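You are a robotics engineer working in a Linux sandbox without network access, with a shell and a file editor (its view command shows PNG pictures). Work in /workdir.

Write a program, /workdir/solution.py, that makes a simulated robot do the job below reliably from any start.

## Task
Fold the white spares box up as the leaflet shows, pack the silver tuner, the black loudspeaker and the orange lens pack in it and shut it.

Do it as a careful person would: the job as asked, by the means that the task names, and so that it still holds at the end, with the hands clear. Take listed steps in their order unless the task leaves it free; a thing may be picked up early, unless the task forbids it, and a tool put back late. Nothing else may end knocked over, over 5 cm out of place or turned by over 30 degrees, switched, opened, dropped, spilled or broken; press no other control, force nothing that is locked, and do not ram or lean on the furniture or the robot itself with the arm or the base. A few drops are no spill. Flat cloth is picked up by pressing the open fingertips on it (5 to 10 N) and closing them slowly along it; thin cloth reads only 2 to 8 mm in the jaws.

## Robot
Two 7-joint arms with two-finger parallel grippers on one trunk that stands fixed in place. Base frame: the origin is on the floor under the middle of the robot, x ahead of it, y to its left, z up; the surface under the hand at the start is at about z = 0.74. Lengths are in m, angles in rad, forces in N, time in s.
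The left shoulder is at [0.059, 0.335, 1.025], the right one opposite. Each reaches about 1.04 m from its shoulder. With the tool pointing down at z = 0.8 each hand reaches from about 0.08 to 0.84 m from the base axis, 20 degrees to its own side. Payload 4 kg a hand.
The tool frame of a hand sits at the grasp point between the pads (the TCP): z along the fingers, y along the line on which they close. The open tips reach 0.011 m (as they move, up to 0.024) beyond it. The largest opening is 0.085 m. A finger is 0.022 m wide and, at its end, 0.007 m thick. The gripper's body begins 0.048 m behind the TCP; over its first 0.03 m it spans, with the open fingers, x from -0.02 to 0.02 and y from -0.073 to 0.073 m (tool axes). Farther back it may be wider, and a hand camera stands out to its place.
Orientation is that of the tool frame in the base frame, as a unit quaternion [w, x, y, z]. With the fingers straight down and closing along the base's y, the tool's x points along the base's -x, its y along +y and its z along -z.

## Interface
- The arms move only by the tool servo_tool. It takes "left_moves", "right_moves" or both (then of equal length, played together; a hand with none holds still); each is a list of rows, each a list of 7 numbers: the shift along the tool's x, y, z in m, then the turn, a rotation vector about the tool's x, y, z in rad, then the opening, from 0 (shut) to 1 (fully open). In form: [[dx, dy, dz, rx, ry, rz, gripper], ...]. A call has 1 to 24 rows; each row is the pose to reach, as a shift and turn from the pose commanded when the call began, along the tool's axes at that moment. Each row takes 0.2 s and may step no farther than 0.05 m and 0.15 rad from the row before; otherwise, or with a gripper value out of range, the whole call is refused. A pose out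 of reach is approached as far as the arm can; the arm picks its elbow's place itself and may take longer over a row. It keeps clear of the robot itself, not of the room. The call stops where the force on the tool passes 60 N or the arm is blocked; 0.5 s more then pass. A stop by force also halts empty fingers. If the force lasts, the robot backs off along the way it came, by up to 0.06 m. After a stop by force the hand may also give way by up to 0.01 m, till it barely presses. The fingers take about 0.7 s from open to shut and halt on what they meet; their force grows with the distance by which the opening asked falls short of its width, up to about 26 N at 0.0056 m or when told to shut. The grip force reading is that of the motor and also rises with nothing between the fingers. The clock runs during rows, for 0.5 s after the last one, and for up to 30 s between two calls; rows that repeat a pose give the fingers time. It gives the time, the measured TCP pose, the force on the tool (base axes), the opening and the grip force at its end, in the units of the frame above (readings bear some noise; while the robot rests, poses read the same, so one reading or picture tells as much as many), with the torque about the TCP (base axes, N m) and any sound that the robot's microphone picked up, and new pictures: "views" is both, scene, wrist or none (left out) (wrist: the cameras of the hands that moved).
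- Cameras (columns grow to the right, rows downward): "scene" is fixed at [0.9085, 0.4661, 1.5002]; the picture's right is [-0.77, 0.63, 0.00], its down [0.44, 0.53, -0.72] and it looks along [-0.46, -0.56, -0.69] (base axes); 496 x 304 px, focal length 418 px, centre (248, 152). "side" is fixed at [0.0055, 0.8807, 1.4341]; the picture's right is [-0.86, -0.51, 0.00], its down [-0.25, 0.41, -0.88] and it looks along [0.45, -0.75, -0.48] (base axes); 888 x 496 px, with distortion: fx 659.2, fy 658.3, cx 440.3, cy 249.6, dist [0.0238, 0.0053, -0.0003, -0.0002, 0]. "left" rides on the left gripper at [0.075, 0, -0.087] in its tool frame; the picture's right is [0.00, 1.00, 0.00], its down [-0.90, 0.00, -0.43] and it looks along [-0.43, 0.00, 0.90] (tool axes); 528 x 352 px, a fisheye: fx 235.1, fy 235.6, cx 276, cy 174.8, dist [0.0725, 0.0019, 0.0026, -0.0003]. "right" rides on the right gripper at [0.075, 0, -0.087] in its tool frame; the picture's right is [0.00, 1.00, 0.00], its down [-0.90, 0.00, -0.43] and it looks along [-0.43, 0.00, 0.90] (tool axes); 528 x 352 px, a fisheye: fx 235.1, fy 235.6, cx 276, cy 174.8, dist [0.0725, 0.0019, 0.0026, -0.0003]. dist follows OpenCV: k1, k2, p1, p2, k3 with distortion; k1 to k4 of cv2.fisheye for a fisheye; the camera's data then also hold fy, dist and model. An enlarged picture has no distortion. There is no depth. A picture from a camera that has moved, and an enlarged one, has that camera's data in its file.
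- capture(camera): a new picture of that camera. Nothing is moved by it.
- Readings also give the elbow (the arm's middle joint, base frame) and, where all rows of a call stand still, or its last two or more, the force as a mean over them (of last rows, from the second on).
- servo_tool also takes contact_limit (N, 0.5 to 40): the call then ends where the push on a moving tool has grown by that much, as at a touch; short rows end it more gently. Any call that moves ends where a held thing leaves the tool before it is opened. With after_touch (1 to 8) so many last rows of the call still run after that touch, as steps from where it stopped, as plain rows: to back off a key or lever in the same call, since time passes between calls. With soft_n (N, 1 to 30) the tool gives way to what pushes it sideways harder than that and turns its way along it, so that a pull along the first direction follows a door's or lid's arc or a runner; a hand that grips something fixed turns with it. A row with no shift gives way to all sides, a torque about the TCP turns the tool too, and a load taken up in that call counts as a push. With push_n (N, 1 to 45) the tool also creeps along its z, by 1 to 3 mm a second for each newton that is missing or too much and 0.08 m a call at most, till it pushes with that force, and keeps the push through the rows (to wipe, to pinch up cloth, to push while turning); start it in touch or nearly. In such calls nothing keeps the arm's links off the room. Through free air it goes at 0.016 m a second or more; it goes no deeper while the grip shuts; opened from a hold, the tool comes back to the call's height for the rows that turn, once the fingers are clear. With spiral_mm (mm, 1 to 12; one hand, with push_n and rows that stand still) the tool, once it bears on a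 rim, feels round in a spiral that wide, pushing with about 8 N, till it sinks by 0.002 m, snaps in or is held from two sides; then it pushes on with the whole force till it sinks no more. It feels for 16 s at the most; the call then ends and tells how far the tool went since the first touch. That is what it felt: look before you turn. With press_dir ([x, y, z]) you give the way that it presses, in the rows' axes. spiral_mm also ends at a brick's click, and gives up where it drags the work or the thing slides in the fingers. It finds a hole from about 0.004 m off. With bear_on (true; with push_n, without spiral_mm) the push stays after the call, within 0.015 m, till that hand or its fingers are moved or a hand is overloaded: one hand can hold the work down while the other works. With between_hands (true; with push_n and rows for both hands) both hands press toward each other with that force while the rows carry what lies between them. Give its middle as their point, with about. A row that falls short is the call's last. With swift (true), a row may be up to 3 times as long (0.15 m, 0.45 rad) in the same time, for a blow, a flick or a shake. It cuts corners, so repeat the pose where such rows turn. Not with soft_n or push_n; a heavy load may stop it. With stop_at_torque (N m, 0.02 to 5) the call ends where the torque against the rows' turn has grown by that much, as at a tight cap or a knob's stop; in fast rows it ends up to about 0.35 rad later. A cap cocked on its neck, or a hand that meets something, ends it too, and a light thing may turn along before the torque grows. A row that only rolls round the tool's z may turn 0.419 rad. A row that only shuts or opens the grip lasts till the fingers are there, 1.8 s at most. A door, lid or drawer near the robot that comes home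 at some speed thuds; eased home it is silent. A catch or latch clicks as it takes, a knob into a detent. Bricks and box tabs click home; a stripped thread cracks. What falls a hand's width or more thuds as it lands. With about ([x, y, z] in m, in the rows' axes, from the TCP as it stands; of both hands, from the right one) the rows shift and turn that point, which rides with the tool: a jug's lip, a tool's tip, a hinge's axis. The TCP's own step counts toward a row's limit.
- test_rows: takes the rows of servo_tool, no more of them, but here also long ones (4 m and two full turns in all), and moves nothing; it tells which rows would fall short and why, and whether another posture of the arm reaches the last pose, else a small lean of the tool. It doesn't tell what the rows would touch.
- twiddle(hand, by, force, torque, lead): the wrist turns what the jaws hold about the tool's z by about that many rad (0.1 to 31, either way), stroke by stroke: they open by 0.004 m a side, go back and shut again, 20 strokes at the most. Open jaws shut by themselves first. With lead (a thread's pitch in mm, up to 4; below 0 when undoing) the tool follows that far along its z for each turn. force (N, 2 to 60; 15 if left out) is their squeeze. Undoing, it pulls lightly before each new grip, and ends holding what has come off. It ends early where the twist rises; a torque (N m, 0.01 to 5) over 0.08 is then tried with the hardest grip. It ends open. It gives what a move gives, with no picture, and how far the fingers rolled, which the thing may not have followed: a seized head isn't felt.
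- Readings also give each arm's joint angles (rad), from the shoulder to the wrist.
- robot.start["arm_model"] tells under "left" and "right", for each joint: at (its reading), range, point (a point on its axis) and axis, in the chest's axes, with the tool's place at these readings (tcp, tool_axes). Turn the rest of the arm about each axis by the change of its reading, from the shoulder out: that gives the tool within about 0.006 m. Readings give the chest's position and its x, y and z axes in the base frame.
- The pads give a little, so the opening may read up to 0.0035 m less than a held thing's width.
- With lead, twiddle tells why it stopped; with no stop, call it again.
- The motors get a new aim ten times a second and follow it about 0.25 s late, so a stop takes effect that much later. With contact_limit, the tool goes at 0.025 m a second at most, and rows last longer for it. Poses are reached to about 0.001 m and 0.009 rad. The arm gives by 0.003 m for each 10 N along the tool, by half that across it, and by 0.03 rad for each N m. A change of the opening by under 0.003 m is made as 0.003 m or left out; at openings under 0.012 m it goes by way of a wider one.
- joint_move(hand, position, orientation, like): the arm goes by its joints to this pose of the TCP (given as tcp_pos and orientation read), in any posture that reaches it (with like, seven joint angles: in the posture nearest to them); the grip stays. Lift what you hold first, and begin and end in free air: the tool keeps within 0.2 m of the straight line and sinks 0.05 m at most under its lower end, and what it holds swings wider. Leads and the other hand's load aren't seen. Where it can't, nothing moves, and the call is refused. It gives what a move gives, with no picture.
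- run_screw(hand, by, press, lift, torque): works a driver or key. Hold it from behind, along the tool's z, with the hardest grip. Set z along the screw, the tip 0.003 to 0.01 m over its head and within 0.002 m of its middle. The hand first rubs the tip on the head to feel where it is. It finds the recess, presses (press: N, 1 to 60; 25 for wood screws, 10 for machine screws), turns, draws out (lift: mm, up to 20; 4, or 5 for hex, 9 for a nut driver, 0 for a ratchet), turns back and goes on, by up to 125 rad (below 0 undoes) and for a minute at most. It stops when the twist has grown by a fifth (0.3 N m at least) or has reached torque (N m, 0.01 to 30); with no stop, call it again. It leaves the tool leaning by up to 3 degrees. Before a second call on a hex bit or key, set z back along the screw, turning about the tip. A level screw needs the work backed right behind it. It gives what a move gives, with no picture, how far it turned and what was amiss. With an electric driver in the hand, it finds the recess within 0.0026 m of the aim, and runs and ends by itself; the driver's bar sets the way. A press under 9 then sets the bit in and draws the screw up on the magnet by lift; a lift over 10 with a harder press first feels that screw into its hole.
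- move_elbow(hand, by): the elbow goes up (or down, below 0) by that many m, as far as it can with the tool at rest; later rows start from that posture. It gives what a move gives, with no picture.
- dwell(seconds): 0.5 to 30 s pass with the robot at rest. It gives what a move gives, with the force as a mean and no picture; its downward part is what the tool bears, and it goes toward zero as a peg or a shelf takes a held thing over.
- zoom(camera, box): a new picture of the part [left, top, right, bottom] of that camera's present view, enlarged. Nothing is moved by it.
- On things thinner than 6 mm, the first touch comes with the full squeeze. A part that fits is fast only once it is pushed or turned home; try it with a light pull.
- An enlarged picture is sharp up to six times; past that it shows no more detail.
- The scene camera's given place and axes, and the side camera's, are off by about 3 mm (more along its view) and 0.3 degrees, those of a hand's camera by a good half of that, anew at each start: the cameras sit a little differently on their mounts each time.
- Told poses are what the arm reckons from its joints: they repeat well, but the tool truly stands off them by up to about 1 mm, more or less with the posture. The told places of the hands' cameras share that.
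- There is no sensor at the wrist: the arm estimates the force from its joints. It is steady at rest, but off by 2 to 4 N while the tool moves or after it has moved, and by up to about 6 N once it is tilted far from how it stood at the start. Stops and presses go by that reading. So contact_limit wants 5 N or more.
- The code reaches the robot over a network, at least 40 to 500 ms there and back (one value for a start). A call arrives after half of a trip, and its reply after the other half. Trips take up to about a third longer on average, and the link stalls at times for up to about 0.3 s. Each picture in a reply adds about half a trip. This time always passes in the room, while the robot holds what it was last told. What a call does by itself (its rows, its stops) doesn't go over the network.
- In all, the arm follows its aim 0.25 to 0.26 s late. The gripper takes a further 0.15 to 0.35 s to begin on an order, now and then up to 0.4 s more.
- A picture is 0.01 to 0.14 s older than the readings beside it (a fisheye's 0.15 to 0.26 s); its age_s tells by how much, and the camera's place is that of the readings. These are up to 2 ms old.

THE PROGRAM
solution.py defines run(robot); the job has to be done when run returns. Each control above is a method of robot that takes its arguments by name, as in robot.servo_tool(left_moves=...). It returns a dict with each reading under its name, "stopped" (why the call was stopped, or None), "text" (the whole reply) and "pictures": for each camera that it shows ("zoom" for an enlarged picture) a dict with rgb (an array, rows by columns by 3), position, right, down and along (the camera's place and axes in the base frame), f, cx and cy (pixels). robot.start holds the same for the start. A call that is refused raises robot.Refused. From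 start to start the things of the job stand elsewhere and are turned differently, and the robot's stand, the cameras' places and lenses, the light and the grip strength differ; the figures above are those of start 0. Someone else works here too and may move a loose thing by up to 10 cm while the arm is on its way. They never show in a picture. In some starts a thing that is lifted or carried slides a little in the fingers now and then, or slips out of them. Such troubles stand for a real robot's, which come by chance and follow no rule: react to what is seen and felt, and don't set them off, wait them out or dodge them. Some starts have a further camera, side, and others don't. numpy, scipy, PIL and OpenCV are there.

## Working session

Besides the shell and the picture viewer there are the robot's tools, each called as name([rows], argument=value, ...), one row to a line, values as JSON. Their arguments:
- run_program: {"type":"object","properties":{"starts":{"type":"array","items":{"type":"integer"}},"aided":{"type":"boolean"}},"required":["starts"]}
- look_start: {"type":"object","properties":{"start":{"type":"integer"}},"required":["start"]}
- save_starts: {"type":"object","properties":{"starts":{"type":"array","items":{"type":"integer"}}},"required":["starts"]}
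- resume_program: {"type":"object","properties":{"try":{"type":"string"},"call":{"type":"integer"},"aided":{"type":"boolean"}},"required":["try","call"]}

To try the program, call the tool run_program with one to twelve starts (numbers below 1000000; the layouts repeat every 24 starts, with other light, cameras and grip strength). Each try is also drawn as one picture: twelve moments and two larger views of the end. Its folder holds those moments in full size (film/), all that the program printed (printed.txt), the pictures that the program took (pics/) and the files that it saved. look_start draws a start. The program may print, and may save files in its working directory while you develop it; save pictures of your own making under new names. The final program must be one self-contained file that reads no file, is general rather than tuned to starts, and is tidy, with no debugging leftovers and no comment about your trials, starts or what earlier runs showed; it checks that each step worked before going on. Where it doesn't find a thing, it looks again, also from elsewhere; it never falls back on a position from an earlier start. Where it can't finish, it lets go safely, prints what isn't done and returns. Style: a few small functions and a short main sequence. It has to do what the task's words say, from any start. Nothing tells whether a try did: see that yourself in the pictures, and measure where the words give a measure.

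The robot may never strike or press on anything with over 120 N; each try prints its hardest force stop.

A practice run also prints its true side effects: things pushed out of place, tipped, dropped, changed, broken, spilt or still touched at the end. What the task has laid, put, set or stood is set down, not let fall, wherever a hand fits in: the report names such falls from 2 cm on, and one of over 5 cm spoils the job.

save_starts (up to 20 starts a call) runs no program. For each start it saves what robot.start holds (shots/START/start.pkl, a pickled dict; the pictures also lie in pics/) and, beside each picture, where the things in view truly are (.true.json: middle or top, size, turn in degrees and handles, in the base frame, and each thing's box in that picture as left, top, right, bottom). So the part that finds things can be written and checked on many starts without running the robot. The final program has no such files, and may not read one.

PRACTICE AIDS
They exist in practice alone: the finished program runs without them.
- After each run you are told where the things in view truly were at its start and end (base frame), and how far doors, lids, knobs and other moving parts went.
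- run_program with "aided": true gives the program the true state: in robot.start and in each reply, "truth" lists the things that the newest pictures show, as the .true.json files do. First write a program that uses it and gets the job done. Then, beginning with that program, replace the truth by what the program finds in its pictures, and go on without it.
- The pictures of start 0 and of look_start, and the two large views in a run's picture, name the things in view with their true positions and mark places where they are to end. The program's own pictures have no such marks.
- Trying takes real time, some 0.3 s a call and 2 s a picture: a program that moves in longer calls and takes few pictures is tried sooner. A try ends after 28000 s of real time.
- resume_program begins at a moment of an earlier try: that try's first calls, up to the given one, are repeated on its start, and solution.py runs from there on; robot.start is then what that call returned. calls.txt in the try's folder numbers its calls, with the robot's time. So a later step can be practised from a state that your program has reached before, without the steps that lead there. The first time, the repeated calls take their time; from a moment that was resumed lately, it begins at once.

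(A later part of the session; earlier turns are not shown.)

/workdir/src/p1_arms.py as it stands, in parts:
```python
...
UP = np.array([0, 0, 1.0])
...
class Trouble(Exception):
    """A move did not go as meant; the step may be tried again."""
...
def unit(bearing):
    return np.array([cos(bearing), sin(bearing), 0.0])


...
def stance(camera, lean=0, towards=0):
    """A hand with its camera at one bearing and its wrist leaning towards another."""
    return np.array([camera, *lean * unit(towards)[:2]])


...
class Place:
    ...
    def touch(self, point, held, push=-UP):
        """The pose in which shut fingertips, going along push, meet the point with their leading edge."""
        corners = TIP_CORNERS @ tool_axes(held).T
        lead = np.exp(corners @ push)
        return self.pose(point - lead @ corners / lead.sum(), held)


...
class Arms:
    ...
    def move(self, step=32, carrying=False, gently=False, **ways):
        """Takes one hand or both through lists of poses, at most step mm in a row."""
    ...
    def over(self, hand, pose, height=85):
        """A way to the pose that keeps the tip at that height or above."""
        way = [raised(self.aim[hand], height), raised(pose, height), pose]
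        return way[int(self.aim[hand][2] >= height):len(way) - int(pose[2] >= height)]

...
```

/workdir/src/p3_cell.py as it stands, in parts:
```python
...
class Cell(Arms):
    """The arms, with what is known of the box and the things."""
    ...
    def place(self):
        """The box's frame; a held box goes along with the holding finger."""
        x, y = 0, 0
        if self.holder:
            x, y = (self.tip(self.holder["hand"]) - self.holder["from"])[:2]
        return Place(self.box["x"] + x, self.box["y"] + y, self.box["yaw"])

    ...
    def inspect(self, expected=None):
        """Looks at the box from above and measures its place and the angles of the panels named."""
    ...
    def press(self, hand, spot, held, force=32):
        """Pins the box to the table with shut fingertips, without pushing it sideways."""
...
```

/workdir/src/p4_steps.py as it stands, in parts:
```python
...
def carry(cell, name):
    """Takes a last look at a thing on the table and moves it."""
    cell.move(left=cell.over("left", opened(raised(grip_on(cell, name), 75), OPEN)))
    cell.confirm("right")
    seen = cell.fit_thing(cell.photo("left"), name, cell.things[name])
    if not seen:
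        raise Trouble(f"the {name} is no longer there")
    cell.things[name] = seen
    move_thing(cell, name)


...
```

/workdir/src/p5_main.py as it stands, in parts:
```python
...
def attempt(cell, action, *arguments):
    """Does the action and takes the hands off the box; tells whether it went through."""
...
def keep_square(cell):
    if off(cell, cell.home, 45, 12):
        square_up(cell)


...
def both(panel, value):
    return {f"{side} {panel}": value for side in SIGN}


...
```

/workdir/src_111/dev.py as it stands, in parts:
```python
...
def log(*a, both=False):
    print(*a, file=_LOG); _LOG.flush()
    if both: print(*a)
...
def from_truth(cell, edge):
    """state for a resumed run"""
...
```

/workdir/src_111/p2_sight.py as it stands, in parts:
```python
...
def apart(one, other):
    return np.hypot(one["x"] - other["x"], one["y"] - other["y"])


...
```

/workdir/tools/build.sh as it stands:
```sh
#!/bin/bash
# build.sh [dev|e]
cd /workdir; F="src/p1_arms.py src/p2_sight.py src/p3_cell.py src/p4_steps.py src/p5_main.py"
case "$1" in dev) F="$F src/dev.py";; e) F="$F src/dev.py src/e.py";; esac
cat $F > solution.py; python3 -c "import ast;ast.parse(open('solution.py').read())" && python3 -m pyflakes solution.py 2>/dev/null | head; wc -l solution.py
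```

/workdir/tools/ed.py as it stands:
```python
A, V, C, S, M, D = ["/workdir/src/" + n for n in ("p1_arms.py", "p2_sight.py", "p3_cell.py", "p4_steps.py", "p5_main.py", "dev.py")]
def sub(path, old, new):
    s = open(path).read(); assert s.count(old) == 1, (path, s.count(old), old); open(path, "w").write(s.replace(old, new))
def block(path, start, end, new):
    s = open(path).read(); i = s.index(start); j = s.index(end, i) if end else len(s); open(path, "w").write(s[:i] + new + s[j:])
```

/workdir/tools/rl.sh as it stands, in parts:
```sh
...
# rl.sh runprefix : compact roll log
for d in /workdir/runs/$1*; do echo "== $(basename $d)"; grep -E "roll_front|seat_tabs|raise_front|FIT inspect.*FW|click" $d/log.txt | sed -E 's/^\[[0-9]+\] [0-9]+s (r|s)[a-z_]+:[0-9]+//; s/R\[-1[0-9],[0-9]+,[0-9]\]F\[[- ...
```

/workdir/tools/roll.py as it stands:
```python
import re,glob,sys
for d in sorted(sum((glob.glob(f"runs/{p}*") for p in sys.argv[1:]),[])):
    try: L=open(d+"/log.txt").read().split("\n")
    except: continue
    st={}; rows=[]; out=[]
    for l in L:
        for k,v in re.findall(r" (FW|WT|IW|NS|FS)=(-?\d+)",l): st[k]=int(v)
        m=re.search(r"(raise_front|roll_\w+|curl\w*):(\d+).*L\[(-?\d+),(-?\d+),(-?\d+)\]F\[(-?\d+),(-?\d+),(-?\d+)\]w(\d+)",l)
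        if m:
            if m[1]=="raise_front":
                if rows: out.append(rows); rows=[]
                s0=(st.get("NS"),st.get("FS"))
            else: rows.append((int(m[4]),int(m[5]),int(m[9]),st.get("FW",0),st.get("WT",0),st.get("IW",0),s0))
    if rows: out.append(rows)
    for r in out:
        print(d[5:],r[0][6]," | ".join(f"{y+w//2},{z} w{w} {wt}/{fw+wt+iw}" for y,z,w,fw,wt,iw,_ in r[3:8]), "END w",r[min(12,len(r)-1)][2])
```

run_program(starts=[67,48,49,50,51,52], aided=true)

```text
start 67: the program ran to its end; ended at 618 s after 325 calls; force stops 0; side effects: none; picture: runs/121_start67/film.png
truly, at the start (base frame, m): white spares box middle [0.637, -0.215, 0.741], turned -166.0 degrees; silver tuner middle [0.731, 0.062, 0.748], turned -29.0 degrees; white spares box inside top [0.637, -0.217, 0.743], turned -166.0 degrees; black loudspeaker middle [0.811, 0.141, 0.749], turned 87.0 degrees; orange lens pack middle [0.631, 0.024, 0.75], turned 88.0 degrees; white spares box inner wall middle [0.598, -0.058, 0.741], turned to 0.0 degrees (shut 90.0, open 0.0); white spares box right side middle [0.529, -0.242, 0.741], turned to 0.0 degrees (shut 90.0, open 0.0); white spares box right back ear middle [0.555, -0.345, 0.741], turned to 0.0 degrees (shut 90.0, open 0.0); white spares box wall top middle [0.604, -0.085, 0.741], turned to -0.0 degrees (shut 90.0, open 0.0); white spares box right front ear middle [0.503, -0.138, 0.741], turned to -0.0 degrees (shut 90.0, open 0.0); white spares box front wall middle [0.611, -0.112, 0.741], turned to -0.0 degrees (shut 90.0, open 0.0); white spares box right lid wing middle [0.59, -0.444, 0.741], turned to 0.0 degrees (shut 90.0, open 0.0); black panel frame middle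 [0.616, 0.365, 0.744], turned -90.0 degrees; white spares box back wall middle [0.663, -0.318, 0.741], turned to -0.0 degrees (shut 90.0, open 0.0); white spares box left front ear middle [0.718, -0.084, 0.741], turned to -0.0 degrees (shut 90.0, open 0.0); white spares box lid middle [0.687, -0.416, 0.741], turned to 0.0 degrees (shut 90.0, open 0.0)
truly, at the end (base frame, m): white spares box middle [0.598, -0.059, 0.741], turned -180.0 degrees; silver tuner middle [0.638, -0.041, 0.751], turned 0.0 degrees; white spares box inside top [0.598, -0.061, 0.743], turned -180.0 degrees; black loudspeaker middle [0.598, -0.099, 0.752], turned 180.0 degrees; orange lens pack middle [0.554, -0.042, 0.753], turned 0.0 degrees; white spares box right back ear middle [0.539, -0.138, 0.766], turned to 89.4 degrees (shut 90.0, open 0.0); black panel frame middle [0.616, 0.365, 0.744], turned -90.0 degrees; white spares box wall top middle [0.597, 0.019, 0.79], turned to 93.7 degrees (shut 90.0, open 0.0); white spares box back wall middle [0.598, -0.142, 0.766], turned to 87.6 degrees (shut 90.0, open 0.0); white spares box front wall middle [0.597, 0.023, 0.766], turned to 89.4 degrees (shut 90.0, open 0.0); white spares box right lid wing middle [0.518, -0.064, 0.769], turned to 97.3 degrees (shut 90.0, open 0.0); white spares box inner wall middle [0.597, 0.016, 0.766], turned to 85.4 degrees (shut 90.0, open 0.0); white spares box left front ear middle [0.654, 0.02, 0.766], turned to 89.6 degrees (shut 90.0, open 0.0); white spares box right side middle [0.511, -0.06, 0.766], turned to 90.1 degrees (shut 90.0, open 0.0); white spares box lid flap middle [0.597, 0.011, 0.765], turned to 85.3 degrees (shut 90.0, open 0.0); white spares box right front ear middle [0.54, 0.019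, 0.766], turned to 89.6 degrees (shut 90.0, open 0.0)
truly, parts that move: white spares box inner wall turns from 90 (shut) to 0 (open) degrees: 0 at the start, 0 to 105.5 on the way, 85.4 at the end; white spares box right side turns from 90 (shut) to 0 (open) degrees: 0 at the start, -0.2 to 160.7 on the way, 90.1 at the end; white spares box right back ear turns from 90 (shut) to 0 (open) degrees: 0 at the start, -77.1 to 167.2 on the way, 89.4 at the end; white spares box wall top turns from 90 (shut) to 0 (open) degrees: -0 at the start, -0 to 98.3 on the way, 93.7 at the end; white spares box right front ear turns from 90 (shut) to 0 (open) degrees: -0 at the start, -77.1 to 170.1 on the way, 89.6 at the end; white spares box front wall turns from 90 (shut) to 0 (open) degrees: -0 at the start, -0 to 90.7 on the way, 89.4 at the end; white spares box right lid wing turns from 90 (shut) to 0 (open) degrees: 0 at the start, -0.2 to 167.5 on the way, 97.3 at the end; white spares box back wall turns from 90 (shut) to 0 (open) degrees: -0 at the start, -2.2 to 90.5 on the way, 87.6 at the end
carry: nothing is in the jaws
The box is folded, packed and shut.

start 48: the program ran to its end; ended at 549 s after 292 calls; force stops 0; side effects: none; picture: runs/121_start48/film.png
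truly, at the start (base frame, m): white spares box middle [0.559, -0.215, 0.741], turned -179.0 degrees; silver tuner middle [0.513, 0.183, 0.748], turned 106.0 degrees; white spares box inside top [0.559, -0.217, 0.743], turned -179.0 degrees; black loudspeaker middle [0.691, 0.078, 0.749], turned -34.0 degrees; orange lens pack middle [0.531, 0.071, 0.75], turned 28.0 degrees; white spares box inner wall middle [0.556, -0.054, 0.741], turned to 0.0 degrees (shut 90.0, open 0.0); white spares box wall top middle [0.556, -0.081, 0.741], turned to -0.0 degrees (shut 90.0, open 0.0); white spares box right side middle [0.448, -0.217, 0.741], turned to 0.0 degrees (shut 90.0, open 0.0); black panel frame middle [0.516, 0.365, 0.744], turned -90.0 degrees; white spares box right back ear middle [0.45, -0.323, 0.741], turned to 0.0 degrees (shut 90.0, open 0.0); white spares box front wall middle [0.557, -0.109, 0.741], turned to -0.0 degrees (shut 90.0, open 0.0); white spares box back wall middle [0.561, -0.321, 0.741], turned to -0.0 degrees (shut 90.0, open 0.0); white spares box right front ear middle [0.446, -0.11, 0.741], turned to -0.0 degrees (shut 90.0, open 0.0); small diffuser middle [0.696, 0.355, 0.761], turned -90.0 degrees; white spares box left front ear middle [0.668, -0.105, 0.741], turned to -0.0 degrees (shut 90.0, open 0.0); white spares box right lid wing middle [0.462, -0.428, 0.741], turned to 0.0 degrees (shut 90.0, open 0.0)
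truly, at the end (base frame, m): white spares box middle [0.552, -0.047, 0.741], turned 180.0 degrees; silver tuner middle [0.585, -0.024, 0.751], turned 180.0 degrees; white spares box inside top [0.552, -0.048, 0.743], turned 180.0 degrees; black loudspeaker middle [0.554, -0.081, 0.752], turned 0.0 degrees; orange lens pack middle [0.518, -0.024, 0.753], turned 0.0 degrees; white spares box right back ear middle [0.493, -0.125, 0.766], turned to 89.5 degrees (shut 90.0, open 0.0); black panel frame middle [0.516, 0.365, 0.744], turned -90.0 degrees; white spares box wall top middle [0.553, 0.032, 0.791], turned to 90.4 degrees (shut 90.0, open 0.0); white spares box back wall middle [0.552, -0.129, 0.766], turned to 87.6 degrees (shut 90.0, open 0.0); white spares box front wall middle [0.553, 0.035, 0.766], turned to 89.4 degrees (shut 90.0, open 0.0); small diffuser middle [0.696, 0.355, 0.761], turned -90.0 degrees; white spares box inner wall middle [0.553, 0.028, 0.766], turned to 88.8 degrees (shut 90.0, open 0.0); white spares box right lid wing middle [0.473, -0.051, 0.769], turned to 98.8 degrees (shut 90.0, open 0.0); white spares box left front ear middle [0.61, 0.031, 0.766], turned to 89.6 degrees (shut 90.0, open 0.0); white spares box right front ear middle [0.495, 0.032, 0.766], turned to 89.6 degrees (shut 90.0, open 0.0); white spares box lid flap middle [0.553, 0.023, 0.765], turned to 85.2 degrees (shut 90.0, open 0.0)
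truly, parts that move: white spares box inner wall turns from 90 (shut) to 0 (open) degrees: 0 at the start, 0 to 108.8 on the way, 88.8 at the end; white spares box wall top turns from 90 (shut) to 0 (open) degrees: -0 at the start, -0 to 97.4 on the way, 90.4 at the end; white spares box right side turns from 90 (shut) to 0 (open) degrees: 0 at the start, 0 to 160.4 on the way, 89.6 at the end; white spares box right back ear turns from 90 (shut) to 0 (open) degrees: 0 at the start, -77.2 to 166.8 on the way, 89.5 at the end; white spares box front wall turns from 90 (shut) to 0 (open) degrees: -0 at the start, -0 to 90.6 on the way, 89.4 at the end; white spares box back wall turns from 90 (shut) to 0 (open) degrees: -0 at the start, -2.1 to 90.5 on the way, 87.6 at the end; white spares box right front ear turns from 90 (shut) to 0 (open) degrees: -0 at the start, -77.2 to 164.7 on the way, 89.6 at the end; white spares box left front ear turns from 90 (shut) to 0 (open) degrees: -0 at the start, -78.9 to 169.6 on the way, 89.6 at the end
The box is folded, packed and shut.

start 49: the program ran to its end; ended at 609 s after 294 calls; force stops 0; side effects: none; picture: runs/121_start49/film.png
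truly, at the start (base frame, m): white spares box middle [0.618, -0.093, 0.741], turned 133.0 degrees; silver tuner middle [0.617, 0.163, 0.748], turned 37.0 degrees; white spares box inside top [0.617, -0.094, 0.743], turned 133.0 degrees; black loudspeaker middle [0.713, 0.168, 0.749], turned 62.0 degrees; orange lens pack middle [0.5, 0.091, 0.75], turned -46.0 degrees; black panel frame middle [0.516, 0.415, 0.744], turned -90.0 degrees; white spares box right back ear middle [0.465, -0.083, 0.741], turned to 0.0 degrees (shut 90.0, open 0.0); white spares box right lid wing middle [0.395, -0.162, 0.741], turned to 0.0 degrees (shut 90.0, open 0.0); white spares box right front ear middle [0.622, 0.062, 0.741], turned to -0.0 degrees (shut 90.0, open 0.0); white spares box back wall middle [0.54, -0.165, 0.741], turned to -0.0 degrees (shut 90.0, open 0.0); small diffuser middle [0.696, 0.405, 0.761], turned -90.0 degrees; white spares box lid middle [0.466, -0.234, 0.741], turned to 0.0 degrees (shut 90.0, open 0.0); white spares box right side middle [0.543, -0.011, 0.741], turned to 0.0 degrees (shut 90.0, open 0.0); white spares box lid flap middle [0.396, -0.299, 0.741], turned to 0.0 degrees (shut 90.0, open 0.0); white spares box left lid wing middle [0.533, -0.31, 0.741], turned to 0.0 degrees (shut 90.0, open 0.0); white spares box left back ear middle [0.616, -0.246, 0.741], turned to 0.0 degrees (shut 90.0, open 0.0)
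truly, at the end (base frame, m): white spares box middle [0.555, -0.013, 0.741], turned -180.0 degrees; silver tuner middle [0.595, 0.006, 0.751], turned 0.0 degrees; white spares box inside top [0.555, -0.015, 0.743], turned -180.0 degrees; black loudspeaker middle [0.555, -0.052, 0.752], turned 1.0 degrees; orange lens pack middle [0.518, 0.007, 0.753], turned 0.0 degrees; white spares box right back ear middle [0.496, -0.091, 0.766], turned to 89.4 degrees (shut 90.0, open 0.0); white spares box wall top middle [0.555, 0.066, 0.79], turned to 92.2 degrees (shut 90.0, open 0.0); black panel frame middle [0.516, 0.415, 0.744], turned -90.0 degrees; white spares box back wall middle [0.556, -0.095, 0.766], turned to 87.6 degrees (shut 90.0, open 0.0); white spares box front wall middle [0.555, 0.069, 0.766], turned to 89.4 degrees (shut 90.0, open 0.0); white spares box inner wall middle [0.555, 0.062, 0.766], turned to 87.0 degrees (shut 90.0, open 0.0); white spares box right lid wing middle [0.476, -0.018, 0.769], turned to 97.9 degrees (shut 90.0, open 0.0); white spares box left front ear middle [0.613, 0.066, 0.766], turned to 89.6 degrees (shut 90.0, open 0.0); white spares box right front ear middle [0.498, 0.065, 0.766], turned to 89.6 degrees (shut 90.0, open 0.0); white spares box lid flap middle [0.555, 0.057, 0.764], turned to 85.1 degrees (shut 90.0, open 0.0); white spares box right side middle [0.469, -0.013, 0.766], turned to 89.7 degrees (shut 90.0, open 0.0)
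truly, parts that move: white spares box right back ear turns from 90 (shut) to 0 (open) degrees: 0 at the start, -77 to 168.6 on the way, 89.4 at the end; white spares box right lid wing turns from 90 (shut) to 0 (open) degrees: 0 at the start, 0 to 167.5 on the way, 97.9 at the end; white spares box right front ear turns from 90 (shut) to 0 (open) degrees: -0 at the start, -77 to 168.1 on the way, 89.6 at the end; white spares box back wall turns from 90 (shut) to 0 (open) degrees: -0 at the start, -2.1 to 90.5 on the way, 87.6 at the end; white spares box lid turns from 90 (shut) to 0 (open) degrees: 0 at the start, -1 to 94.6 on the way, 94.6 at the end; white spares box right side turns from 90 (shut) to 0 (open) degrees: 0 at the start, 0 to 160.3 on the way, 89.7 at the end; white spares box lid flap turns from 90 (shut) to 0 (open) degrees: 0 at the start, 0 to 111.8 on the way, 85.1 at the end; white spares box left lid wing turns from 90 (shut) to 0 (open) degrees: 0 at the start, 0 to 169.3 on the way, 98.7 at the end
The box is folded, packed and shut.

start 50: the program ran to its end; ended at 560 s after 298 calls; force stops 0; side effects: none; picture: runs/121_start50/film.png
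truly, at the start (base frame, m): white spares box middle [0.505, -0.281, 0.741], turned -172.0 degrees; silver tuner middle [0.436, -0.004, 0.748], turned 55.0 degrees; white spares box inside top [0.505, -0.283, 0.743], turned -172.0 degrees; black loudspeaker middle [0.524, 0.116, 0.749], turned -159.0 degrees; orange lens pack middle [0.617, -0.034, 0.75], turned 162.0 degrees; white spares box back wall middle [0.52, -0.387, 0.741], turned to -0.0 degrees (shut 90.0, open 0.0); white spares box right side middle [0.395, -0.297, 0.741], turned to 0.0 degrees (shut 90.0, open 0.0); white spares box right back ear middle [0.41, -0.401, 0.741], turned to 0.0 degrees (shut 90.0, open 0.0); white spares box left side middle [0.615, -0.266, 0.741], turned to 0.0 degrees (shut 90.0, open 0.0); white spares box left back ear middle [0.63, -0.371, 0.741], turned to 0.0 degrees (shut 90.0, open 0.0); white spares box front wall middle [0.49, -0.176, 0.741], turned to -0.0 degrees (shut 90.0, open 0.0); white spares box lid middle [0.534, -0.487, 0.741], turned to 0.0 degrees (shut 90.0, open 0.0); white spares box right front ear middle [0.38, -0.19, 0.741], turned to -0.0 degrees (shut 90.0, open 0.0); white spares box wall top middle [0.487, -0.149, 0.741], turned to -0.0 degrees (shut 90.0, open 0.0); white spares box right lid wing middle [0.434, -0.504, 0.741], turned to 0.0 degrees (shut 90.0, open 0.0); small diffuser middle [0.646, 0.305, 0.761], turned -90.0 degrees
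truly, at the end (base frame, m): white spares box middle [0.503, -0.073, 0.741], turned 180.0 degrees; silver tuner middle [0.544, -0.054, 0.751], turned 0.0 degrees; white spares box inside top [0.503, -0.075, 0.743], turned 180.0 degrees; black loudspeaker middle [0.502, -0.113, 0.752], turned 180.0 degrees; orange lens pack middle [0.466, -0.055, 0.753], turned 180.0 degrees; black panel frame middle [0.466, 0.315, 0.744], turned -90.0 degrees; white spares box right back ear middle [0.443, -0.152, 0.766], turned to 89.4 degrees (shut 90.0, open 0.0); white spares box back wall middle [0.502, -0.156, 0.766], turned to 87.6 degrees (shut 90.0, open 0.0); white spares box wall top middle [0.503, 0.005, 0.79], turned to 91.5 degrees (shut 90.0, open 0.0); small diffuser middle [0.646, 0.305, 0.761], turned -90.0 degrees; white spares box lid middle [0.503, -0.08, 0.788], turned to 94.2 degrees (shut 90.0, open 0.0); white spares box left back ear middle [0.562, -0.152, 0.766], turned to 89.4 degrees (shut 90.0, open 0.0); white spares box front wall middle [0.503, 0.009, 0.766], turned to 89.4 degrees (shut 90.0, open 0.0); white spares box inner wall middle [0.503, 0.001, 0.766], turned to 87.7 degrees (shut 90.0, open 0.0); white spares box left front ear middle [0.56, 0.005, 0.766], turned to 89.6 degrees (shut 90.0, open 0.0); white spares box lid flap middle [0.503, -0.003, 0.766], turned to 85.5 degrees (shut 90.0, open 0.0)
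truly, parts that move: white spares box back wall turns from 90 (shut) to 0 (open) degrees: -0 at the start, -2.3 to 90.5 on the way, 87.6 at the end; white spares box right side turns from 90 (shut) to 0 (open) degrees: 0 at the start, 0 to 160.6 on the way, 89.5 at the end; white spares box right back ear turns from 90 (shut) to 0 (open) degrees: 0 at the start, -77.5 to 165.6 on the way, 89.4 at the end; white spares box left side turns from 90 (shut) to 0 (open) degrees: 0 at the start, 0 to 161.2 on the way, 89.5 at the end; white spares box left back ear turns from 90 (shut) to 0 (open) degrees: 0 at the start, -78.8 to 170.5 on the way, 89.4 at the end; white spares box front wall turns from 90 (shut) to 0 (open) degrees: -0 at the start, -0 to 90.6 on the way, 89.4 at the end; white spares box lid turns from 90 (shut) to 0 (open) degrees: 0 at the start, -1.1 to 94.2 on the way, 94.2 at the end; white spares box right front ear turns from 90 (shut) to 0 (open) degrees: -0 at the start, -77.5 to 168.2 on the way, 89.6 at the end
The box is folded, packed and shut.

start 51: the program ran to its end; ended at 646 s after 342 calls; force stops 1, the hardest at 60 N; side effects: none; picture: runs/121_start51/film.png
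truly, at the start (base frame, m): white spares box middle [0.562, -0.215, 0.741], turned 176.0 degrees; silver tuner middle [0.443, 0.09, 0.748], turned 173.0 degrees; white spares box inside top [0.562, -0.217, 0.743], turned 176.0 degrees; black loudspeaker middle [0.725, 0.011, 0.749], turned 148.0 degrees; orange lens pack middle [0.525, 0.049, 0.75], turned -2.0 degrees; white spares box back wall middle [0.555, -0.321, 0.741], turned to -0.0 degrees (shut 90.0, open 0.0); white spares box right back ear middle [0.444, -0.313, 0.741], turned to 0.0 degrees (shut 90.0, open 0.0); white spares box left back ear middle [0.666, -0.329, 0.741], turned to 0.0 degrees (shut 90.0, open 0.0); white spares box lid middle [0.548, -0.422, 0.741], turned to 0.0 degrees (shut 90.0, open 0.0); white spares box right side middle [0.452, -0.207, 0.741], turned to 0.0 degrees (shut 90.0, open 0.0); white spares box left side middle [0.673, -0.223, 0.741], turned to 0.0 degrees (shut 90.0, open 0.0); white spares box right lid wing middle [0.447, -0.418, 0.741], turned to 0.0 degrees (shut 90.0, open 0.0); white spares box left lid wing middle [0.648, -0.432, 0.741], turned to 0.0 degrees (shut 90.0, open 0.0); white spares box front wall middle [0.57, -0.109, 0.741], turned to -0.0 degrees (shut 90.0, open 0.0); white spares box wall top middle [0.572, -0.082, 0.741], turned to -0.0 degrees (shut 90.0, open 0.0); white spares box right front ear middle [0.459, -0.1, 0.741], turned to -0.0 degrees (shut 90.0, open 0.0)
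truly, at the end (base frame, m): white spares box middle [0.505, -0.075, 0.741], turned -180.0 degrees; silver tuner middle [0.537, -0.055, 0.751], turned -179.0 degrees; white spares box inside top [0.505, -0.077, 0.743], turned -180.0 degrees; black loudspeaker middle [0.508, -0.113, 0.752], turned -180.0 degrees; orange lens pack middle [0.47, -0.056, 0.753], turned 1.0 degrees; black panel frame middle [0.466, 0.315, 0.744], turned -90.0 degrees; white spares box right back ear middle [0.447, -0.154, 0.766], turned to 89.4 degrees (shut 90.0, open 0.0); white spares box back wall middle [0.506, -0.158, 0.766], turned to 87.6 degrees (shut 90.0, open 0.0); white spares box wall top middle [0.505, 0.003, 0.79], turned to 92.2 degrees (shut 90.0, open 0.0); small diffuser middle [0.646, 0.305, 0.761], turned -90.0 degrees; white spares box lid middle [0.505, -0.082, 0.788], turned to 94.1 degrees (shut 90.0, open 0.0); white spares box left back ear middle [0.565, -0.153, 0.766], turned to 89.4 degrees (shut 90.0, open 0.0); white spares box front wall middle [0.505, 0.007, 0.766], turned to 89.4 degrees (shut 90.0, open 0.0); plate rest middle [0.646, 0.305, 0.75], turned -90.0 degrees; white spares box right lid wing middle [0.426, -0.08, 0.769], turned to 99.0 degrees (shut 90.0, open 0.0); white spares box inner wall middle [0.505, 0.0, 0.766], turned to 87.0 degrees (shut 90.0, open 0.0)
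truly, parts that move: white spares box back wall turns from 90 (shut) to 0 (open) degrees: -0 at the start, -1.6 to 90.5 on the way, 87.6 at the end; white spares box right back ear turns from 90 (shut) to 0 (open) degrees: 0 at the start, -77.5 to 168.7 on the way, 89.4 at the end; white spares box left back ear turns from 90 (shut) to 0 (open) degrees: 0 at the start, -78.9 to 168.9 on the way, 89.4 at the end; white spares box lid turns from 90 (shut) to 0 (open) degrees: 0 at the start, -1.2 to 94.1 on the way, 94.1 at the end; white spares box right side turns from 90 (shut) to 0 (open) degrees: 0 at the start, 0 to 160.8 on the way, 89.6 at the end; white spares box left side turns from 90 (shut) to 0 (open) degrees: 0 at the start, 0 to 161.3 on the way, 89.6 at the end; white spares box right lid wing turns from 90 (shut) to 0 (open) degrees: 0 at the start, 0 to 168.3 on the way, 99 at the end; white spares box left lid wing turns from 90 (shut) to 0 (open) degrees: 0 at the start, 0 to 168.4 on the way, 97.9 at the end
raise_sides: stopped in row 2 (left hand): the force on the tool passed its limit at 60 N (the readings are from after the stop); the commanded pose is now the measured one
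carry: nothing is in the jaws
The box is folded, packed and shut.

start 52: the program ran to its end; ended at 554 s after 295 calls; force stops 0; side effects: none; picture: runs/121_start52/film.png
truly, at the start (base frame, m): white spares box middle [0.526, -0.114, 0.741], turned 152.0 degrees; silver tuner middle [0.684, 0.224, 0.748], turned -95.0 degrees; white spares box inside top [0.525, -0.116, 0.743], turned 152.0 degrees; black loudspeaker middle [0.485, 0.15, 0.749], turned -88.0 degrees; orange lens pack middle [0.567, 0.155, 0.75], turned -45.0 degrees; white spares box back wall middle [0.475, -0.208, 0.741], turned to -0.0 degrees (shut 90.0, open 0.0); white spares box left side middle [0.624, -0.167, 0.741], turned to 0.0 degrees (shut 90.0, open 0.0); white spares box left back ear middle [0.573, -0.26, 0.741], turned to 0.0 degrees (shut 90.0, open 0.0); white spares box right side middle [0.428, -0.062, 0.741], turned to 0.0 degrees (shut 90.0, open 0.0); white spares box right back ear middle [0.378, -0.155, 0.741], turned to 0.0 degrees (shut 90.0, open 0.0); white spares box front wall middle [0.576, -0.021, 0.741], turned to -0.0 degrees (shut 90.0, open 0.0); white spares box lid middle [0.428, -0.297, 0.741], turned to 0.0 degrees (shut 90.0, open 0.0); white spares box left front ear middle [0.675, -0.072, 0.741], turned to -0.0 degrees (shut 90.0, open 0.0); white spares box wall top middle [0.59, 0.004, 0.741], turned to -0.0 degrees (shut 90.0, open 0.0); white spares box left lid wing middle [0.515, -0.347, 0.741], turned to 0.0 degrees (shut 90.0, open 0.0); white spares box right front ear middle [0.479, 0.033, 0.741], turned to -0.0 degrees (shut 90.0, open 0.0)
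truly, at the end (base frame, m): white spares box middle [0.503, -0.008, 0.741], turned 180.0 degrees; silver tuner middle [0.536, 0.011, 0.751], turned 180.0 degrees; white spares box inside top [0.503, -0.01, 0.743], turned 180.0 degrees; black loudspeaker middle [0.505, -0.046, 0.752], turned -1.0 degrees; orange lens pack middle [0.469, 0.012, 0.753], turned 0.0 degrees; white spares box right back ear middle [0.444, -0.086, 0.766], turned to 89.4 degrees (shut 90.0, open 0.0); white spares box back wall middle [0.503, -0.091, 0.766], turned to 87.6 degrees (shut 90.0, open 0.0); white spares box wall top middle [0.503, 0.071, 0.79], turned to 93.1 degrees (shut 90.0, open 0.0); black panel frame middle [0.466, 0.415, 0.744], turned -90.0 degrees; white spares box lid middle [0.503, -0.015, 0.787], turned to 94.8 degrees (shut 90.0, open 0.0); white spares box left back ear middle [0.562, -0.087, 0.766], turned to 89.4 degrees (shut 90.0, open 0.0); white spares box front wall middle [0.503, 0.074, 0.766], turned to 89.4 degrees (shut 90.0, open 0.0); white spares box inner wall middle [0.503, 0.067, 0.766], turned to 86.0 degrees (shut 90.0, open 0.0); white spares box left front ear middle [0.561, 0.07, 0.766], turned to 89.6 degrees (shut 90.0, open 0.0); white spares box right front ear middle [0.446, 0.071, 0.766], turned to 89.6 degrees (shut 90.0, open 0.0); white spares box lid flap middle [0.503, 0.062, 0.764], turned to 84.9 degrees (shut 90.0, open 0.0)
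truly, parts that move: white spares box back wall turns from 90 (shut) to 0 (open) degrees: -0 at the start, -2.1 to 90.5 on the way, 87.6 at the end; white spares box left side turns from 90 (shut) to 0 (open) degrees: 0 at the start, 0 to 161.3 on the way, 89.7 at the end; white spares box left back ear turns from 90 (shut) to 0 (open) degrees: 0 at the start, -78.9 to 168.4 on the way, 89.4 at the end; white spares box right side turns from 90 (shut) to 0 (open) degrees: 0 at the start, 0 to 160.9 on the way, 89.7 at the end; white spares box right back ear turns from 90 (shut) to 0 (open) degrees: 0 at the start, -78 to 168.3 on the way, 89.4 at the end; white spares box front wall turns from 90 (shut) to 0 (open) degrees: -0 at the start, -0 to 90.6 on the way, 89.4 at the end; white spares box lid turns from 90 (shut) to 0 (open) degrees: 0 at the start, -1.3 to 94.8 on the way, 94.8 at the end; white spares box left front ear turns from 90 (shut) to 0 (open) degrees: -0 at the start, -78.8 to 168.8 on the way, 89.6 at the end
The box is folded, packed and shut.
```

```bash
cd /workdir; cp -r src src_121; python3 tools/roll.py 121 | cut -c1-140; for d in runs/121*; do echo "$(basename $d): $(grep -E 'sweep_ear' $d/log.txt | grep -oE '[LR]\[-?1[34][0-9],-?[67][0-9],[0-9]+\]' | tr '\n' ' ') $(grep -m1 raise_front $d/log.txt | grep -oE 'L\[[-0-9,]+\]')"; done; grep -B6 "EXC" runs/121_start51/log.txt | cut -c1-150; for s in 51 67; do grep -E "THING|grasp" runs/121_start$s/log.txt | tail -22 | grep -B7 -A5 -m1 -E "grasp.*w[0-9] " | cut -c1-130; done
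```

```text
121_start48 (88, 88) -47,27 w37 97/213 | -52,22 w30 97/229 | -54,14 w28 97/240 | -53,7 w28 97/246 | -56,7 w26 97/248 END w 12
121_start49 (90, 89) -47,26 w37 89/215 | -53,22 w30 97/230 | -57,13 w28 97/242 | -57,6 w28 97/246 | -59,6 w27 97/248 END w 12
121_start50 (88, 88) -48,26 w36 83/219 | -55,22 w29 95/231 | -55,15 w29 98/239 | -55,8 w29 98/244 | -57,8 w27 98/247 END w 12
121_start51 (89, 88) -48,26 w36 80/217 | -55,20 w29 93/232 | -55,13 w29 97/239 | -55,7 w29 97/243 | -57,7 w27 97/246 END w 12
121_start52 (89, 88) -47,25 w37 90/215 | -54,20 w29 96/231 | -54,12 w29 96/238 | -55,4 w28 96/244 | -56,4 w26 96/245 END w 11
121_start67 (88, 87) -49,28 w36 98/213 | -58,23 w27 98/233 | -58,14 w27 98/243 | -57,9 w27 98/247 | -57,8 w27 98/247 END w 10
121_start48: R[136,71,10] R[-135,71,10] L[134,-72,10] L[-135,-72,9]  L[-15,-205,14]
121_start49: R[135,71,11] R[-134,73,9] L[136,-70,11] L[-136,-71,10]  L[-15,-205,16]
121_start50: R[134,71,10] R[-136,72,11] L[136,-71,9] L[-136,-72,10]  L[-14,-205,15]
121_start51: R[136,71,10] R[-135,71,10] L[135,-72,11] L[-135,-71,10]  L[-15,-205,16]
121_start52: R[135,71,10] R[-136,70,11] L[135,-71,11] L[-136,-71,11]  L[-15,-205,14]
121_start67: R[136,71,10] R[-135,72,10] L[137,-71,11] L[-135,-72,14]  L[-14,-206,15]
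[51] 82s crack:791: L[0,-14,4]F[-5,0,34]w0 R[122,10,29]F[0,0,0]w0 box[-2,0,1]y1t0 NS=2 
[52] 83s crack:793: L[0,-14,4]F[-5,0,33]w0 R[157,11,8]F[-1,0,0]w0 box[-2,0,1]y1t0 
[53] 84s crack:779: L[0,-14,4]F[-5,0,34]w0 R[154,10,0]F[-1,0,0]w0 box[-2,0,1]y1t0 
[54] 86s crack:782: L[0,-14,4]F[-5,0,33]w0 R[145,11,0]F[10,-1,4]w0 box[-2,0,1]y1t0 
[55] 87s crack:782: L[0,-14,4]F[-6,0,33]w0 R[145,11,0]F[21,-2,10]w0 box[-1,0,1]y1t0 
   > stopped in row 2 (left hand): the force on the tool passed its limit at 60 N (the readings are from after the stop); the commanded pose is now th
[56] 88s crack:791 EXC stopped in row 2 (left hand): the force on the tool passed i: L[0,-14,5]F[0,2,2]w0 R[145,12,0]F[-2,0,2]w0 box[-6,0,1]y2t0 NS=4 
[234] 434s grasp:1013: L[60,-208,5]F[1,1,3]w38g41 R[-1,335,202]F[-2,1,1]w0 box[1,1,1]y-0t0 
[246] THING black loudspeaker guess 732,10 at 725,10,-34 err 0.3,-1.5,-2
[246] THING orange lens pack guess 512,49 at 524,49,-4 err -1.2,-0.3,-2
[249] THING orange lens pack guess 524,49 at 524,50,-3 err -0.8,0.8,-1
[250] 467s grasp:1005: L[-16,-165,60]F[1,1,0]w68 R[1,334,201]F[0,1,0]w0 box[1,1,1]y-0t0 
[251] 470s grasp:1006: L[-16,-166,3]F[1,1,0]w68 R[1,334,201]F[0,1,0]w0 box[1,1,1]y-0t0 
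[216] 397s grasp:1013: L[-39,-176,4]F[1,-1,0]w39g44 R[0,335,200]F[1,-1,0]w0 box[-2,0,1]y-1t0 
[228] THING silver tuner guess 734,61 at 728,61,-28 err -3.3,-1.5,0
[228] THING black loudspeaker guess 820,140 at 813,139,87 err 1.6,-2.1,0
[231] THING silver tuner guess 728,61 at 723,66,-28 err -8.1,3.8,0
[232] 431s grasp:1005: L[-131,-214,60]F[2,0,0]w66 R[1,334,201]F[-1,0,1]w0 box[-2,0,1]y-1t0 
[233] 434s grasp:1006: L[-131,-214,4]F[1,-1,1]w66 R[1,334,201]F[-1,0,1]w0 box[-2,0,1]y-1t0 
```

View /workdir/runs/121_start67/film.png

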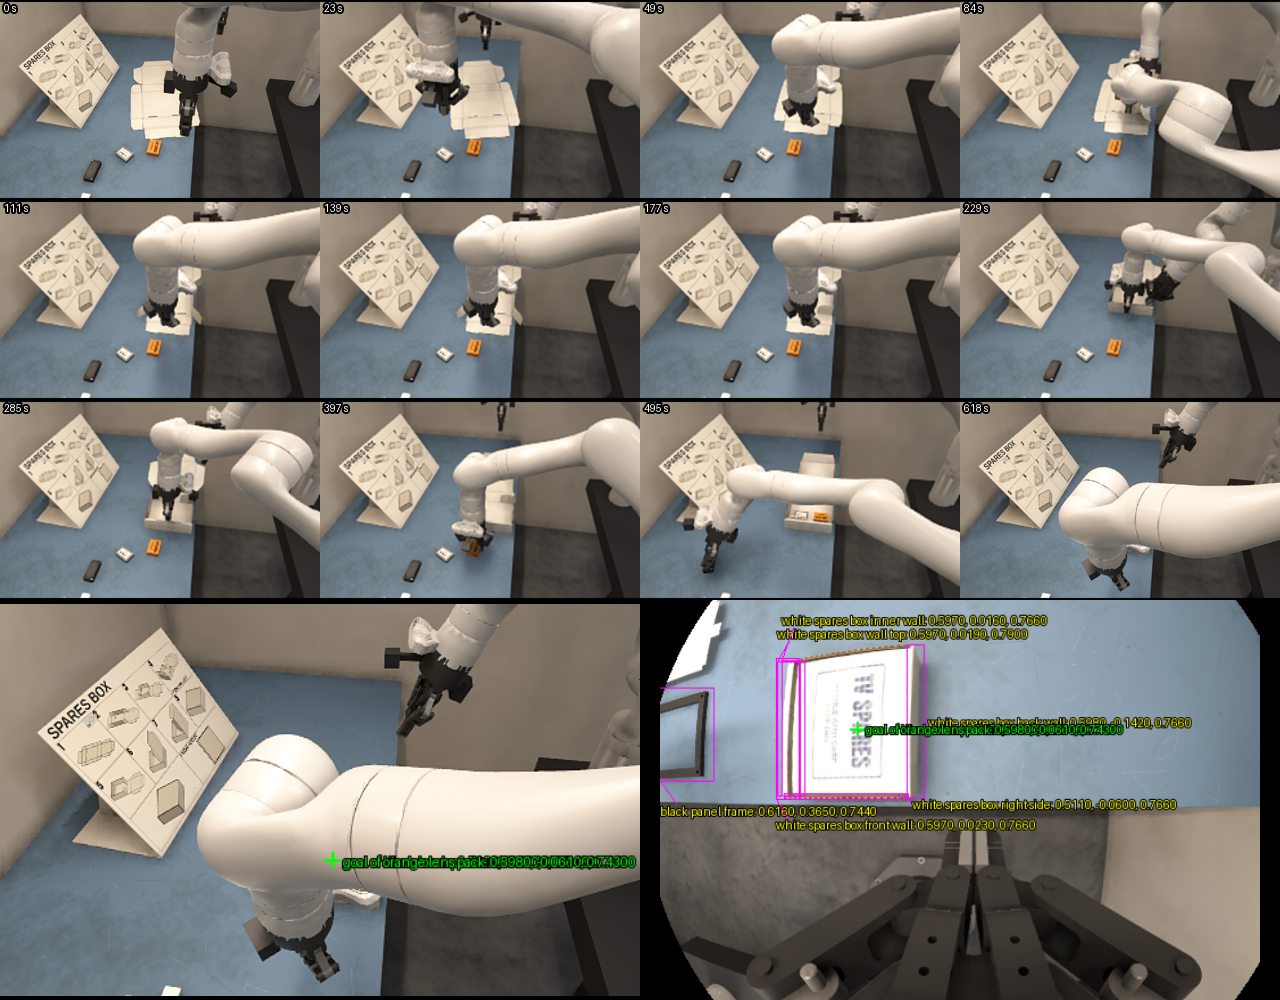

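```bash
cd /workdir; for s in 51 67; do grep -E "THING|grasp|EXC" runs/121_start$s/log.txt | sed -E 's/ R\[.*//' | cut -c1-110 | tail -n +6 | head -24; echo; done; sed -n '/^\[4[4-9]\]/p;/^\[50\]/p' runs/121_start51/log.txt | cut -c1-130
```

```text
[228] THING silver tuner guess 540,46 true [0.443, 0.09, 0.748]
[228] THING silver tuner guess 447,89 at 446,88,-10 err 3.5,-1.7,-4
[228] THING black loudspeaker guess 733,10 at 723,12,-33 err -2.2,0.9,-1
[228] THING orange lens pack guess 515,50 at 524,49,-3 err -1.3,-0.0,-1
[231] THING silver tuner guess 446,88 at 446,90,172 err 2.7,0.1,-0
[232] 430s grasp:1005: L[60,-208,60]F[0,1,0]w66
[233] 433s grasp:1006: L[61,-208,4]F[1,2,-1]w66
[234] 434s grasp:1013: L[60,-208,5]F[1,1,3]w38g41
[246] THING black loudspeaker guess 732,10 at 725,10,-34 err 0.3,-1.5,-2
[246] THING orange lens pack guess 512,49 at 524,49,-4 err -1.2,-0.3,-2
[249] THING orange lens pack guess 524,49 at 524,50,-3 err -0.8,0.8,-1
[250] 467s grasp:1005: L[-16,-165,60]F[1,1,0]w68
[251] 470s grasp:1006: L[-16,-166,3]F[1,1,0]w68
[252] 472s grasp:1013: L[-16,-166,4]F[0,1,0]w39g41
[264] THING black loudspeaker guess 732,12 at 721,14,-33 err -3.7,2.6,-1
[267] THING black loudspeaker guess 721,14 at 725,12,-33 err 0.0,1.1,-1
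[268] 503s grasp:1005: L[-217,-127,62]F[0,1,0]w60
[269] 506s grasp:1006: L[-216,-127,6]F[0,1,-1]w60
[270] 508s grasp:1013: L[-217,-127,6]F[0,2,0]w6
[278] THING black loudspeaker guess 714,-78 at 706,-75,-34 err -1.6,1.3,-2
[281] THING black loudspeaker guess 706,-75 at 708,-75,-33 err 0.3,1.0,0
[282] 530s grasp:1005: L[-199,-40,60]F[1,1,-1]w60
[283] 533s grasp:1006: L[-199,-40,5]F[0,1,0]w60
[284] 535s grasp:1013: L[-199,-40,6]F[1,2,0]w32g41

[208] THING black loudspeaker guess 822,140 at 814,139,88 err 3.2,-2.5,2
[208] THING orange lens pack guess 634,16 at 633,18,90 err 2.0,-6.0,2
[212] THING orange lens pack guess 633,18 at 631,27,86 err 0.1,3.0,-2
[214] 393s grasp:1005: L[-39,-175,61]F[1,0,0]w68
[215] 396s grasp:1006: L[-39,-175,4]F[2,0,0]w68
[216] 397s grasp:1013: L[-39,-176,4]F[1,-1,0]w39g44
[228] THING silver tuner guess 734,61 at 728,61,-28 err -3.3,-1.5,0
[228] THING black loudspeaker guess 820,140 at 813,139,87 err 1.6,-2.1,0
[231] THING silver tuner guess 728,61 at 723,66,-28 err -8.1,3.8,0
[232] 431s grasp:1005: L[-131,-214,60]F[2,0,0]w66
[233] 434s grasp:1006: L[-131,-214,4]F[1,-1,1]w66
[234] 436s grasp:1013: L[-131,-214,4]F[1,-1,-1]w38g43
[246] THING black loudspeaker guess 823,140 at 814,137,90 err 3.1,-4.4,3
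[249] THING black loudspeaker guess 814,137 at 868,152,-96 err -14.9,-3.0,-2
[250] 467s grasp:1005: L[-278,-298,61]F[4,-2,-1]w85
[251] 470s grasp:1006: L[-277,-298,7]F[2,-1,0]w85
[252] 471s grasp:1013: L[-280,-297,18]F[3,-1,9]w0
[261] THING black loudspeaker guess 912,121 at 902,120,-68 err 2.9,-4.4,5
[264] THING black loudspeaker guess 902,120 at 896,122,-74 err -2.7,-1.8,-0
[265] 495s grasp:1005: L[-305,-268,62]F[3,-2,-1]w85
[266] 498s grasp:1006: L[-304,-268,9]F[3,-1,1]w85
[267] 500s grasp:1013: L[-305,-268,11]F[3,-2,3]w70g43
[279] THING black loudspeaker guess 603,10 at 601,12,-69 err -0.7,-4.8,3
[282] THING black loudspeaker guess 601,12 at 601,19,-72 err -1.4,1.6,0

[44] 72s press:665: L[0,-14,4]F[0,2,19]w0 R[56,69,200]F[-1,0,-1]w0 box[1,0,1]y0t0 
[45] 73s press:669: L[0,-14,4]F[4,-5,38]w0 R[56,69,201]F[-1,0,0]w0 box[1,0,1]y0t0 
[46] 76s fold:761: L[0,-14,4]F[4,-5,38]w0 R[163,11,6]F[-1,0,0]w0 box[1,0,1]y0t0 
[47] 77s crack:779: L[0,-14,4]F[4,-5,38]w0 R[154,10,0]F[0,0,0]w0 box[1,0,1]y0t0 
[48] 79s crack:782: L[0,-14,4]F[1,-1,35]w0 R[147,11,0]F[11,0,3]w0 box[1,0,1]y0t0 
[49] 80s crack:782: L[0,-14,4]F[-2,0,34]w0 R[147,11,0]F[16,2,7]w0 box[1,0,1]y0t0 
[50] 80s crack:782: L[0,-14,4]F[-2,0,34]w0 R[147,11,0]F[18,3,8]w0 box[1,0,1]y0t0 
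```

```bash
cd /workdir; python3 - <<'EOF'
import sys; sys.path.insert(0,'tools')
from ed import *
sub(S,'''    if not seen:
        raise Trouble(f"the {name} is no longer there")''','''    if not seen or apart(seen, cell.things[name]) > 20:
        raise Trouble(f"the {name} is no longer where it was")''')
EOF
grep -E "FIT" runs/121_start51/log.txt | sed -n 3,9p | cut -c1-80
cat > src/e.py <<'EOF'
def trial(cell, held, force):
    cell.move(left=cell.over("left", cell.place.touch([0, -20, 75], held)))
    cell.press("left", (0, -20), held, force)
    for sign in (1, -1, 1, -1):
        out = unit(0) * sign
        def at(radius, height): return cell.place.touch(np.array([86.5 * sign, 10, 0]) + out * radius + UP * height, stance(-180), -out - UP)
        cell.move(right=cell.over("right", at(64, 5)) + [at(64, -1), at(55, -1)])
        for depth in (12, 22, 28):
            cell.move(step=8, right=[at(49 - depth, -1.5)])
        cell.move(right=[at(64, 0)])
def run(robot):
    cell = Cell(robot); from_truth(cell, 350); cell.inspect()
    for held, force in ((stance(0, 35, -90), 32), (stance(0, 35, -90), 38), (stance(-90, 35, -90), 32), (stance(0, 20, -90), 32)):
        log("TRIAL", held, force)
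        attempt(cell, trial, held, force); cell.inspect(both("side", 0)); keep_square(cell)
EOF
sh tools/build.sh e
```

```text
[17] FIT inspect:559 q0.82 at 564.4,-215.3,175.8 err 2.1,-0.0,-0.3 
[19] FIT confirm:570 q0.88 at 563.9,-213.8,175.8 err 1.5,1.6,-0.2 
[29] FIT inspect:559 q0.81 at 522.0,-214.7,180.2 err 1.4,0.7,-0.1 
[31] FIT confirm:570 q0.82 at 522.0,-213.7,180.2 err 1.4,1.5,-0.3 
[41] FIT inspect:559 q0.82 at 513.8,-214.9,180.6 err 0.9,0.4,0.0 
[43] FIT confirm:570 q0.82 at 513.8,-215.4,180.6 err 1.0,-0.2,-0.1 
[60] FIT inspect:559 q0.82 at 530.7,-216.3,183.4 err 1.6,0.1,-0.2 NS 3(4) FS 0 N
1359 solution.py
```

resume_program(try="121_start51", call=41, aided=true)

```text
start 51: the program ran to its end; ended at 178 s after 67 calls; force stops 4, the hardest at 60 N; side effects: none; picture: runs/122_start51/film.png
truly, at the start (base frame, m): white spares box middle [0.562, -0.215, 0.741], turned 176.0 degrees; silver tuner middle [0.443, 0.09, 0.748], turned 173.0 degrees; white spares box inside top [0.562, -0.217, 0.743], turned 176.0 degrees; black loudspeaker middle [0.725, 0.011, 0.749], turned 148.0 degrees; orange lens pack middle [0.525, 0.049, 0.75], turned -2.0 degrees; white spares box back wall middle [0.555, -0.321, 0.741], turned to -0.0 degrees (shut 90.0, open 0.0); white spares box right back ear middle [0.444, -0.313, 0.741], turned to 0.0 degrees (shut 90.0, open 0.0); white spares box left back ear middle [0.666, -0.329, 0.741], turned to 0.0 degrees (shut 90.0, open 0.0); white spares box lid middle [0.548, -0.422, 0.741], turned to 0.0 degrees (shut 90.0, open 0.0); white spares box right side middle [0.452, -0.207, 0.741], turned to 0.0 degrees (shut 90.0, open 0.0); white spares box left side middle [0.673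, -0.223, 0.741], turned to 0.0 degrees (shut 90.0, open 0.0); white spares box right lid wing middle [0.447, -0.418, 0.741], turned to 0.0 degrees (shut 90.0, open 0.0); white spares box left lid wing middle [0.648, -0.432, 0.741], turned to 0.0 degrees (shut 90.0, open 0.0); white spares box front wall middle [0.57, -0.109, 0.741], turned to -0.0 degrees (shut 90.0, open 0.0); white spares box wall top middle [0.572, -0.082, 0.741], turned to -0.0 degrees (shut 90.0, open 0.0); white spares box right front ear middle [0.459, -0.1, 0.741], turned to -0.0 degrees (shut 90.0, open 0.0)
truly, at the end (base frame, m): white spares box middle [0.538, -0.213, 0.741], turned -175.0 degrees; silver tuner middle [0.443, 0.09, 0.748], turned 173.0 degrees; white spares box inside top [0.538, -0.214, 0.743], turned -175.0 degrees; black loudspeaker middle [0.725, 0.011, 0.749], turned 148.0 degrees; orange lens pack middle [0.525, 0.049, 0.75], turned -2.0 degrees; white spares box inner wall middle [0.525, -0.051, 0.742], turned to -0.0 degrees (shut 90.0, open 0.0); white spares box wall top middle [0.527, -0.079, 0.742], turned to -0.1 degrees (shut 90.0, open 0.0); white spares box right back ear middle [0.436, -0.327, 0.742], turned to 1.1 degrees (shut 90.0, open 0.0); white spares box right side middle [0.427, -0.221, 0.742], turned to 0.2 degrees (shut 90.0, open 0.0); white spares box front wall middle [0.529, -0.107, 0.742], turned to 0.1 degrees (shut 90.0, open 0.0); white spares box back wall middle [0.546, -0.318, 0.741], turned to 0.0 degrees (shut 90.0, open 0.0); white spares box left front ear middle [0.64, -0.097, 0.742], turned to 0.7 degrees (shut 90.0, open 0.0); white spares box right lid wing middle [0.454, -0.43, 0.742], turned to 0.1 degrees (shut 90.0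, open 0.0); white spares box right front ear middle [0.418, -0.114, 0.742], turned to 0.6 degrees (shut 90.0, open 0.0); white spares box lid middle [0.554, -0.419, 0.741], turned to -0.0 degrees (shut 90.0, open 0.0); white spares box left back ear middle [0.657, -0.309, 0.742], turned to 1.1 degrees (shut 90.0, open 0.0)
truly, parts that move: white spares box back wall turns from 90 (shut) to 0 (open) degrees: -0 at the start, -0 to 0.2 on the way, 0 at the end; white spares box right back ear turns from 90 (shut) to 0 (open) degrees: 0 at the start, 0 to 1.2 on the way, 1.1 at the end; white spares box left back ear turns from 90 (shut) to 0 (open) degrees: 0 at the start, 0 to 1.2 on the way, 1.1 at the end; white spares box lid turns from 90 (shut) to 0 (open) degrees: 0 at the start, -0.1 to 0 on the way, -0 at the end; white spares box right side turns from 90 (shut) to 0 (open) degrees: 0 at the start, 0 to 0.6 on the way, 0.2 at the end; white spares box left side turns from 90 (shut) to 0 (open) degrees: 0 at the start, 0 to 5.4 on the way, 1.1 at the end; white spares box right lid wing turns from 90 (shut) to 0 (open) degrees: 0 at the start, 0 to 0.1 on the way, 0.1 at the end; white spares box left lid wing turns from 90 (shut) to 0 (open) degrees: 0 at the start, 0 to 0.1 on the way, 0.1 at the end
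trial: stopped in row 2 (left hand): the force on the tool passed its limit at 60 N (the readings are from after the stop); the commanded pose is now the measured one
trial: stopped in row 3 (left hand): the force on the tool passed its limit at 60 N (the readings are from after the stop); the commanded pose is now the measured one
trial: stopped in row 3 (left hand): the force on the tool passed its limit at 60 N (the readings are from after the stop); the commanded pose is now the measured one
trial: stopped in row 2 (left hand): the force on the tool passed its limit at 60 N (the readings are from after the stop); the commanded pose is now the measured one
```

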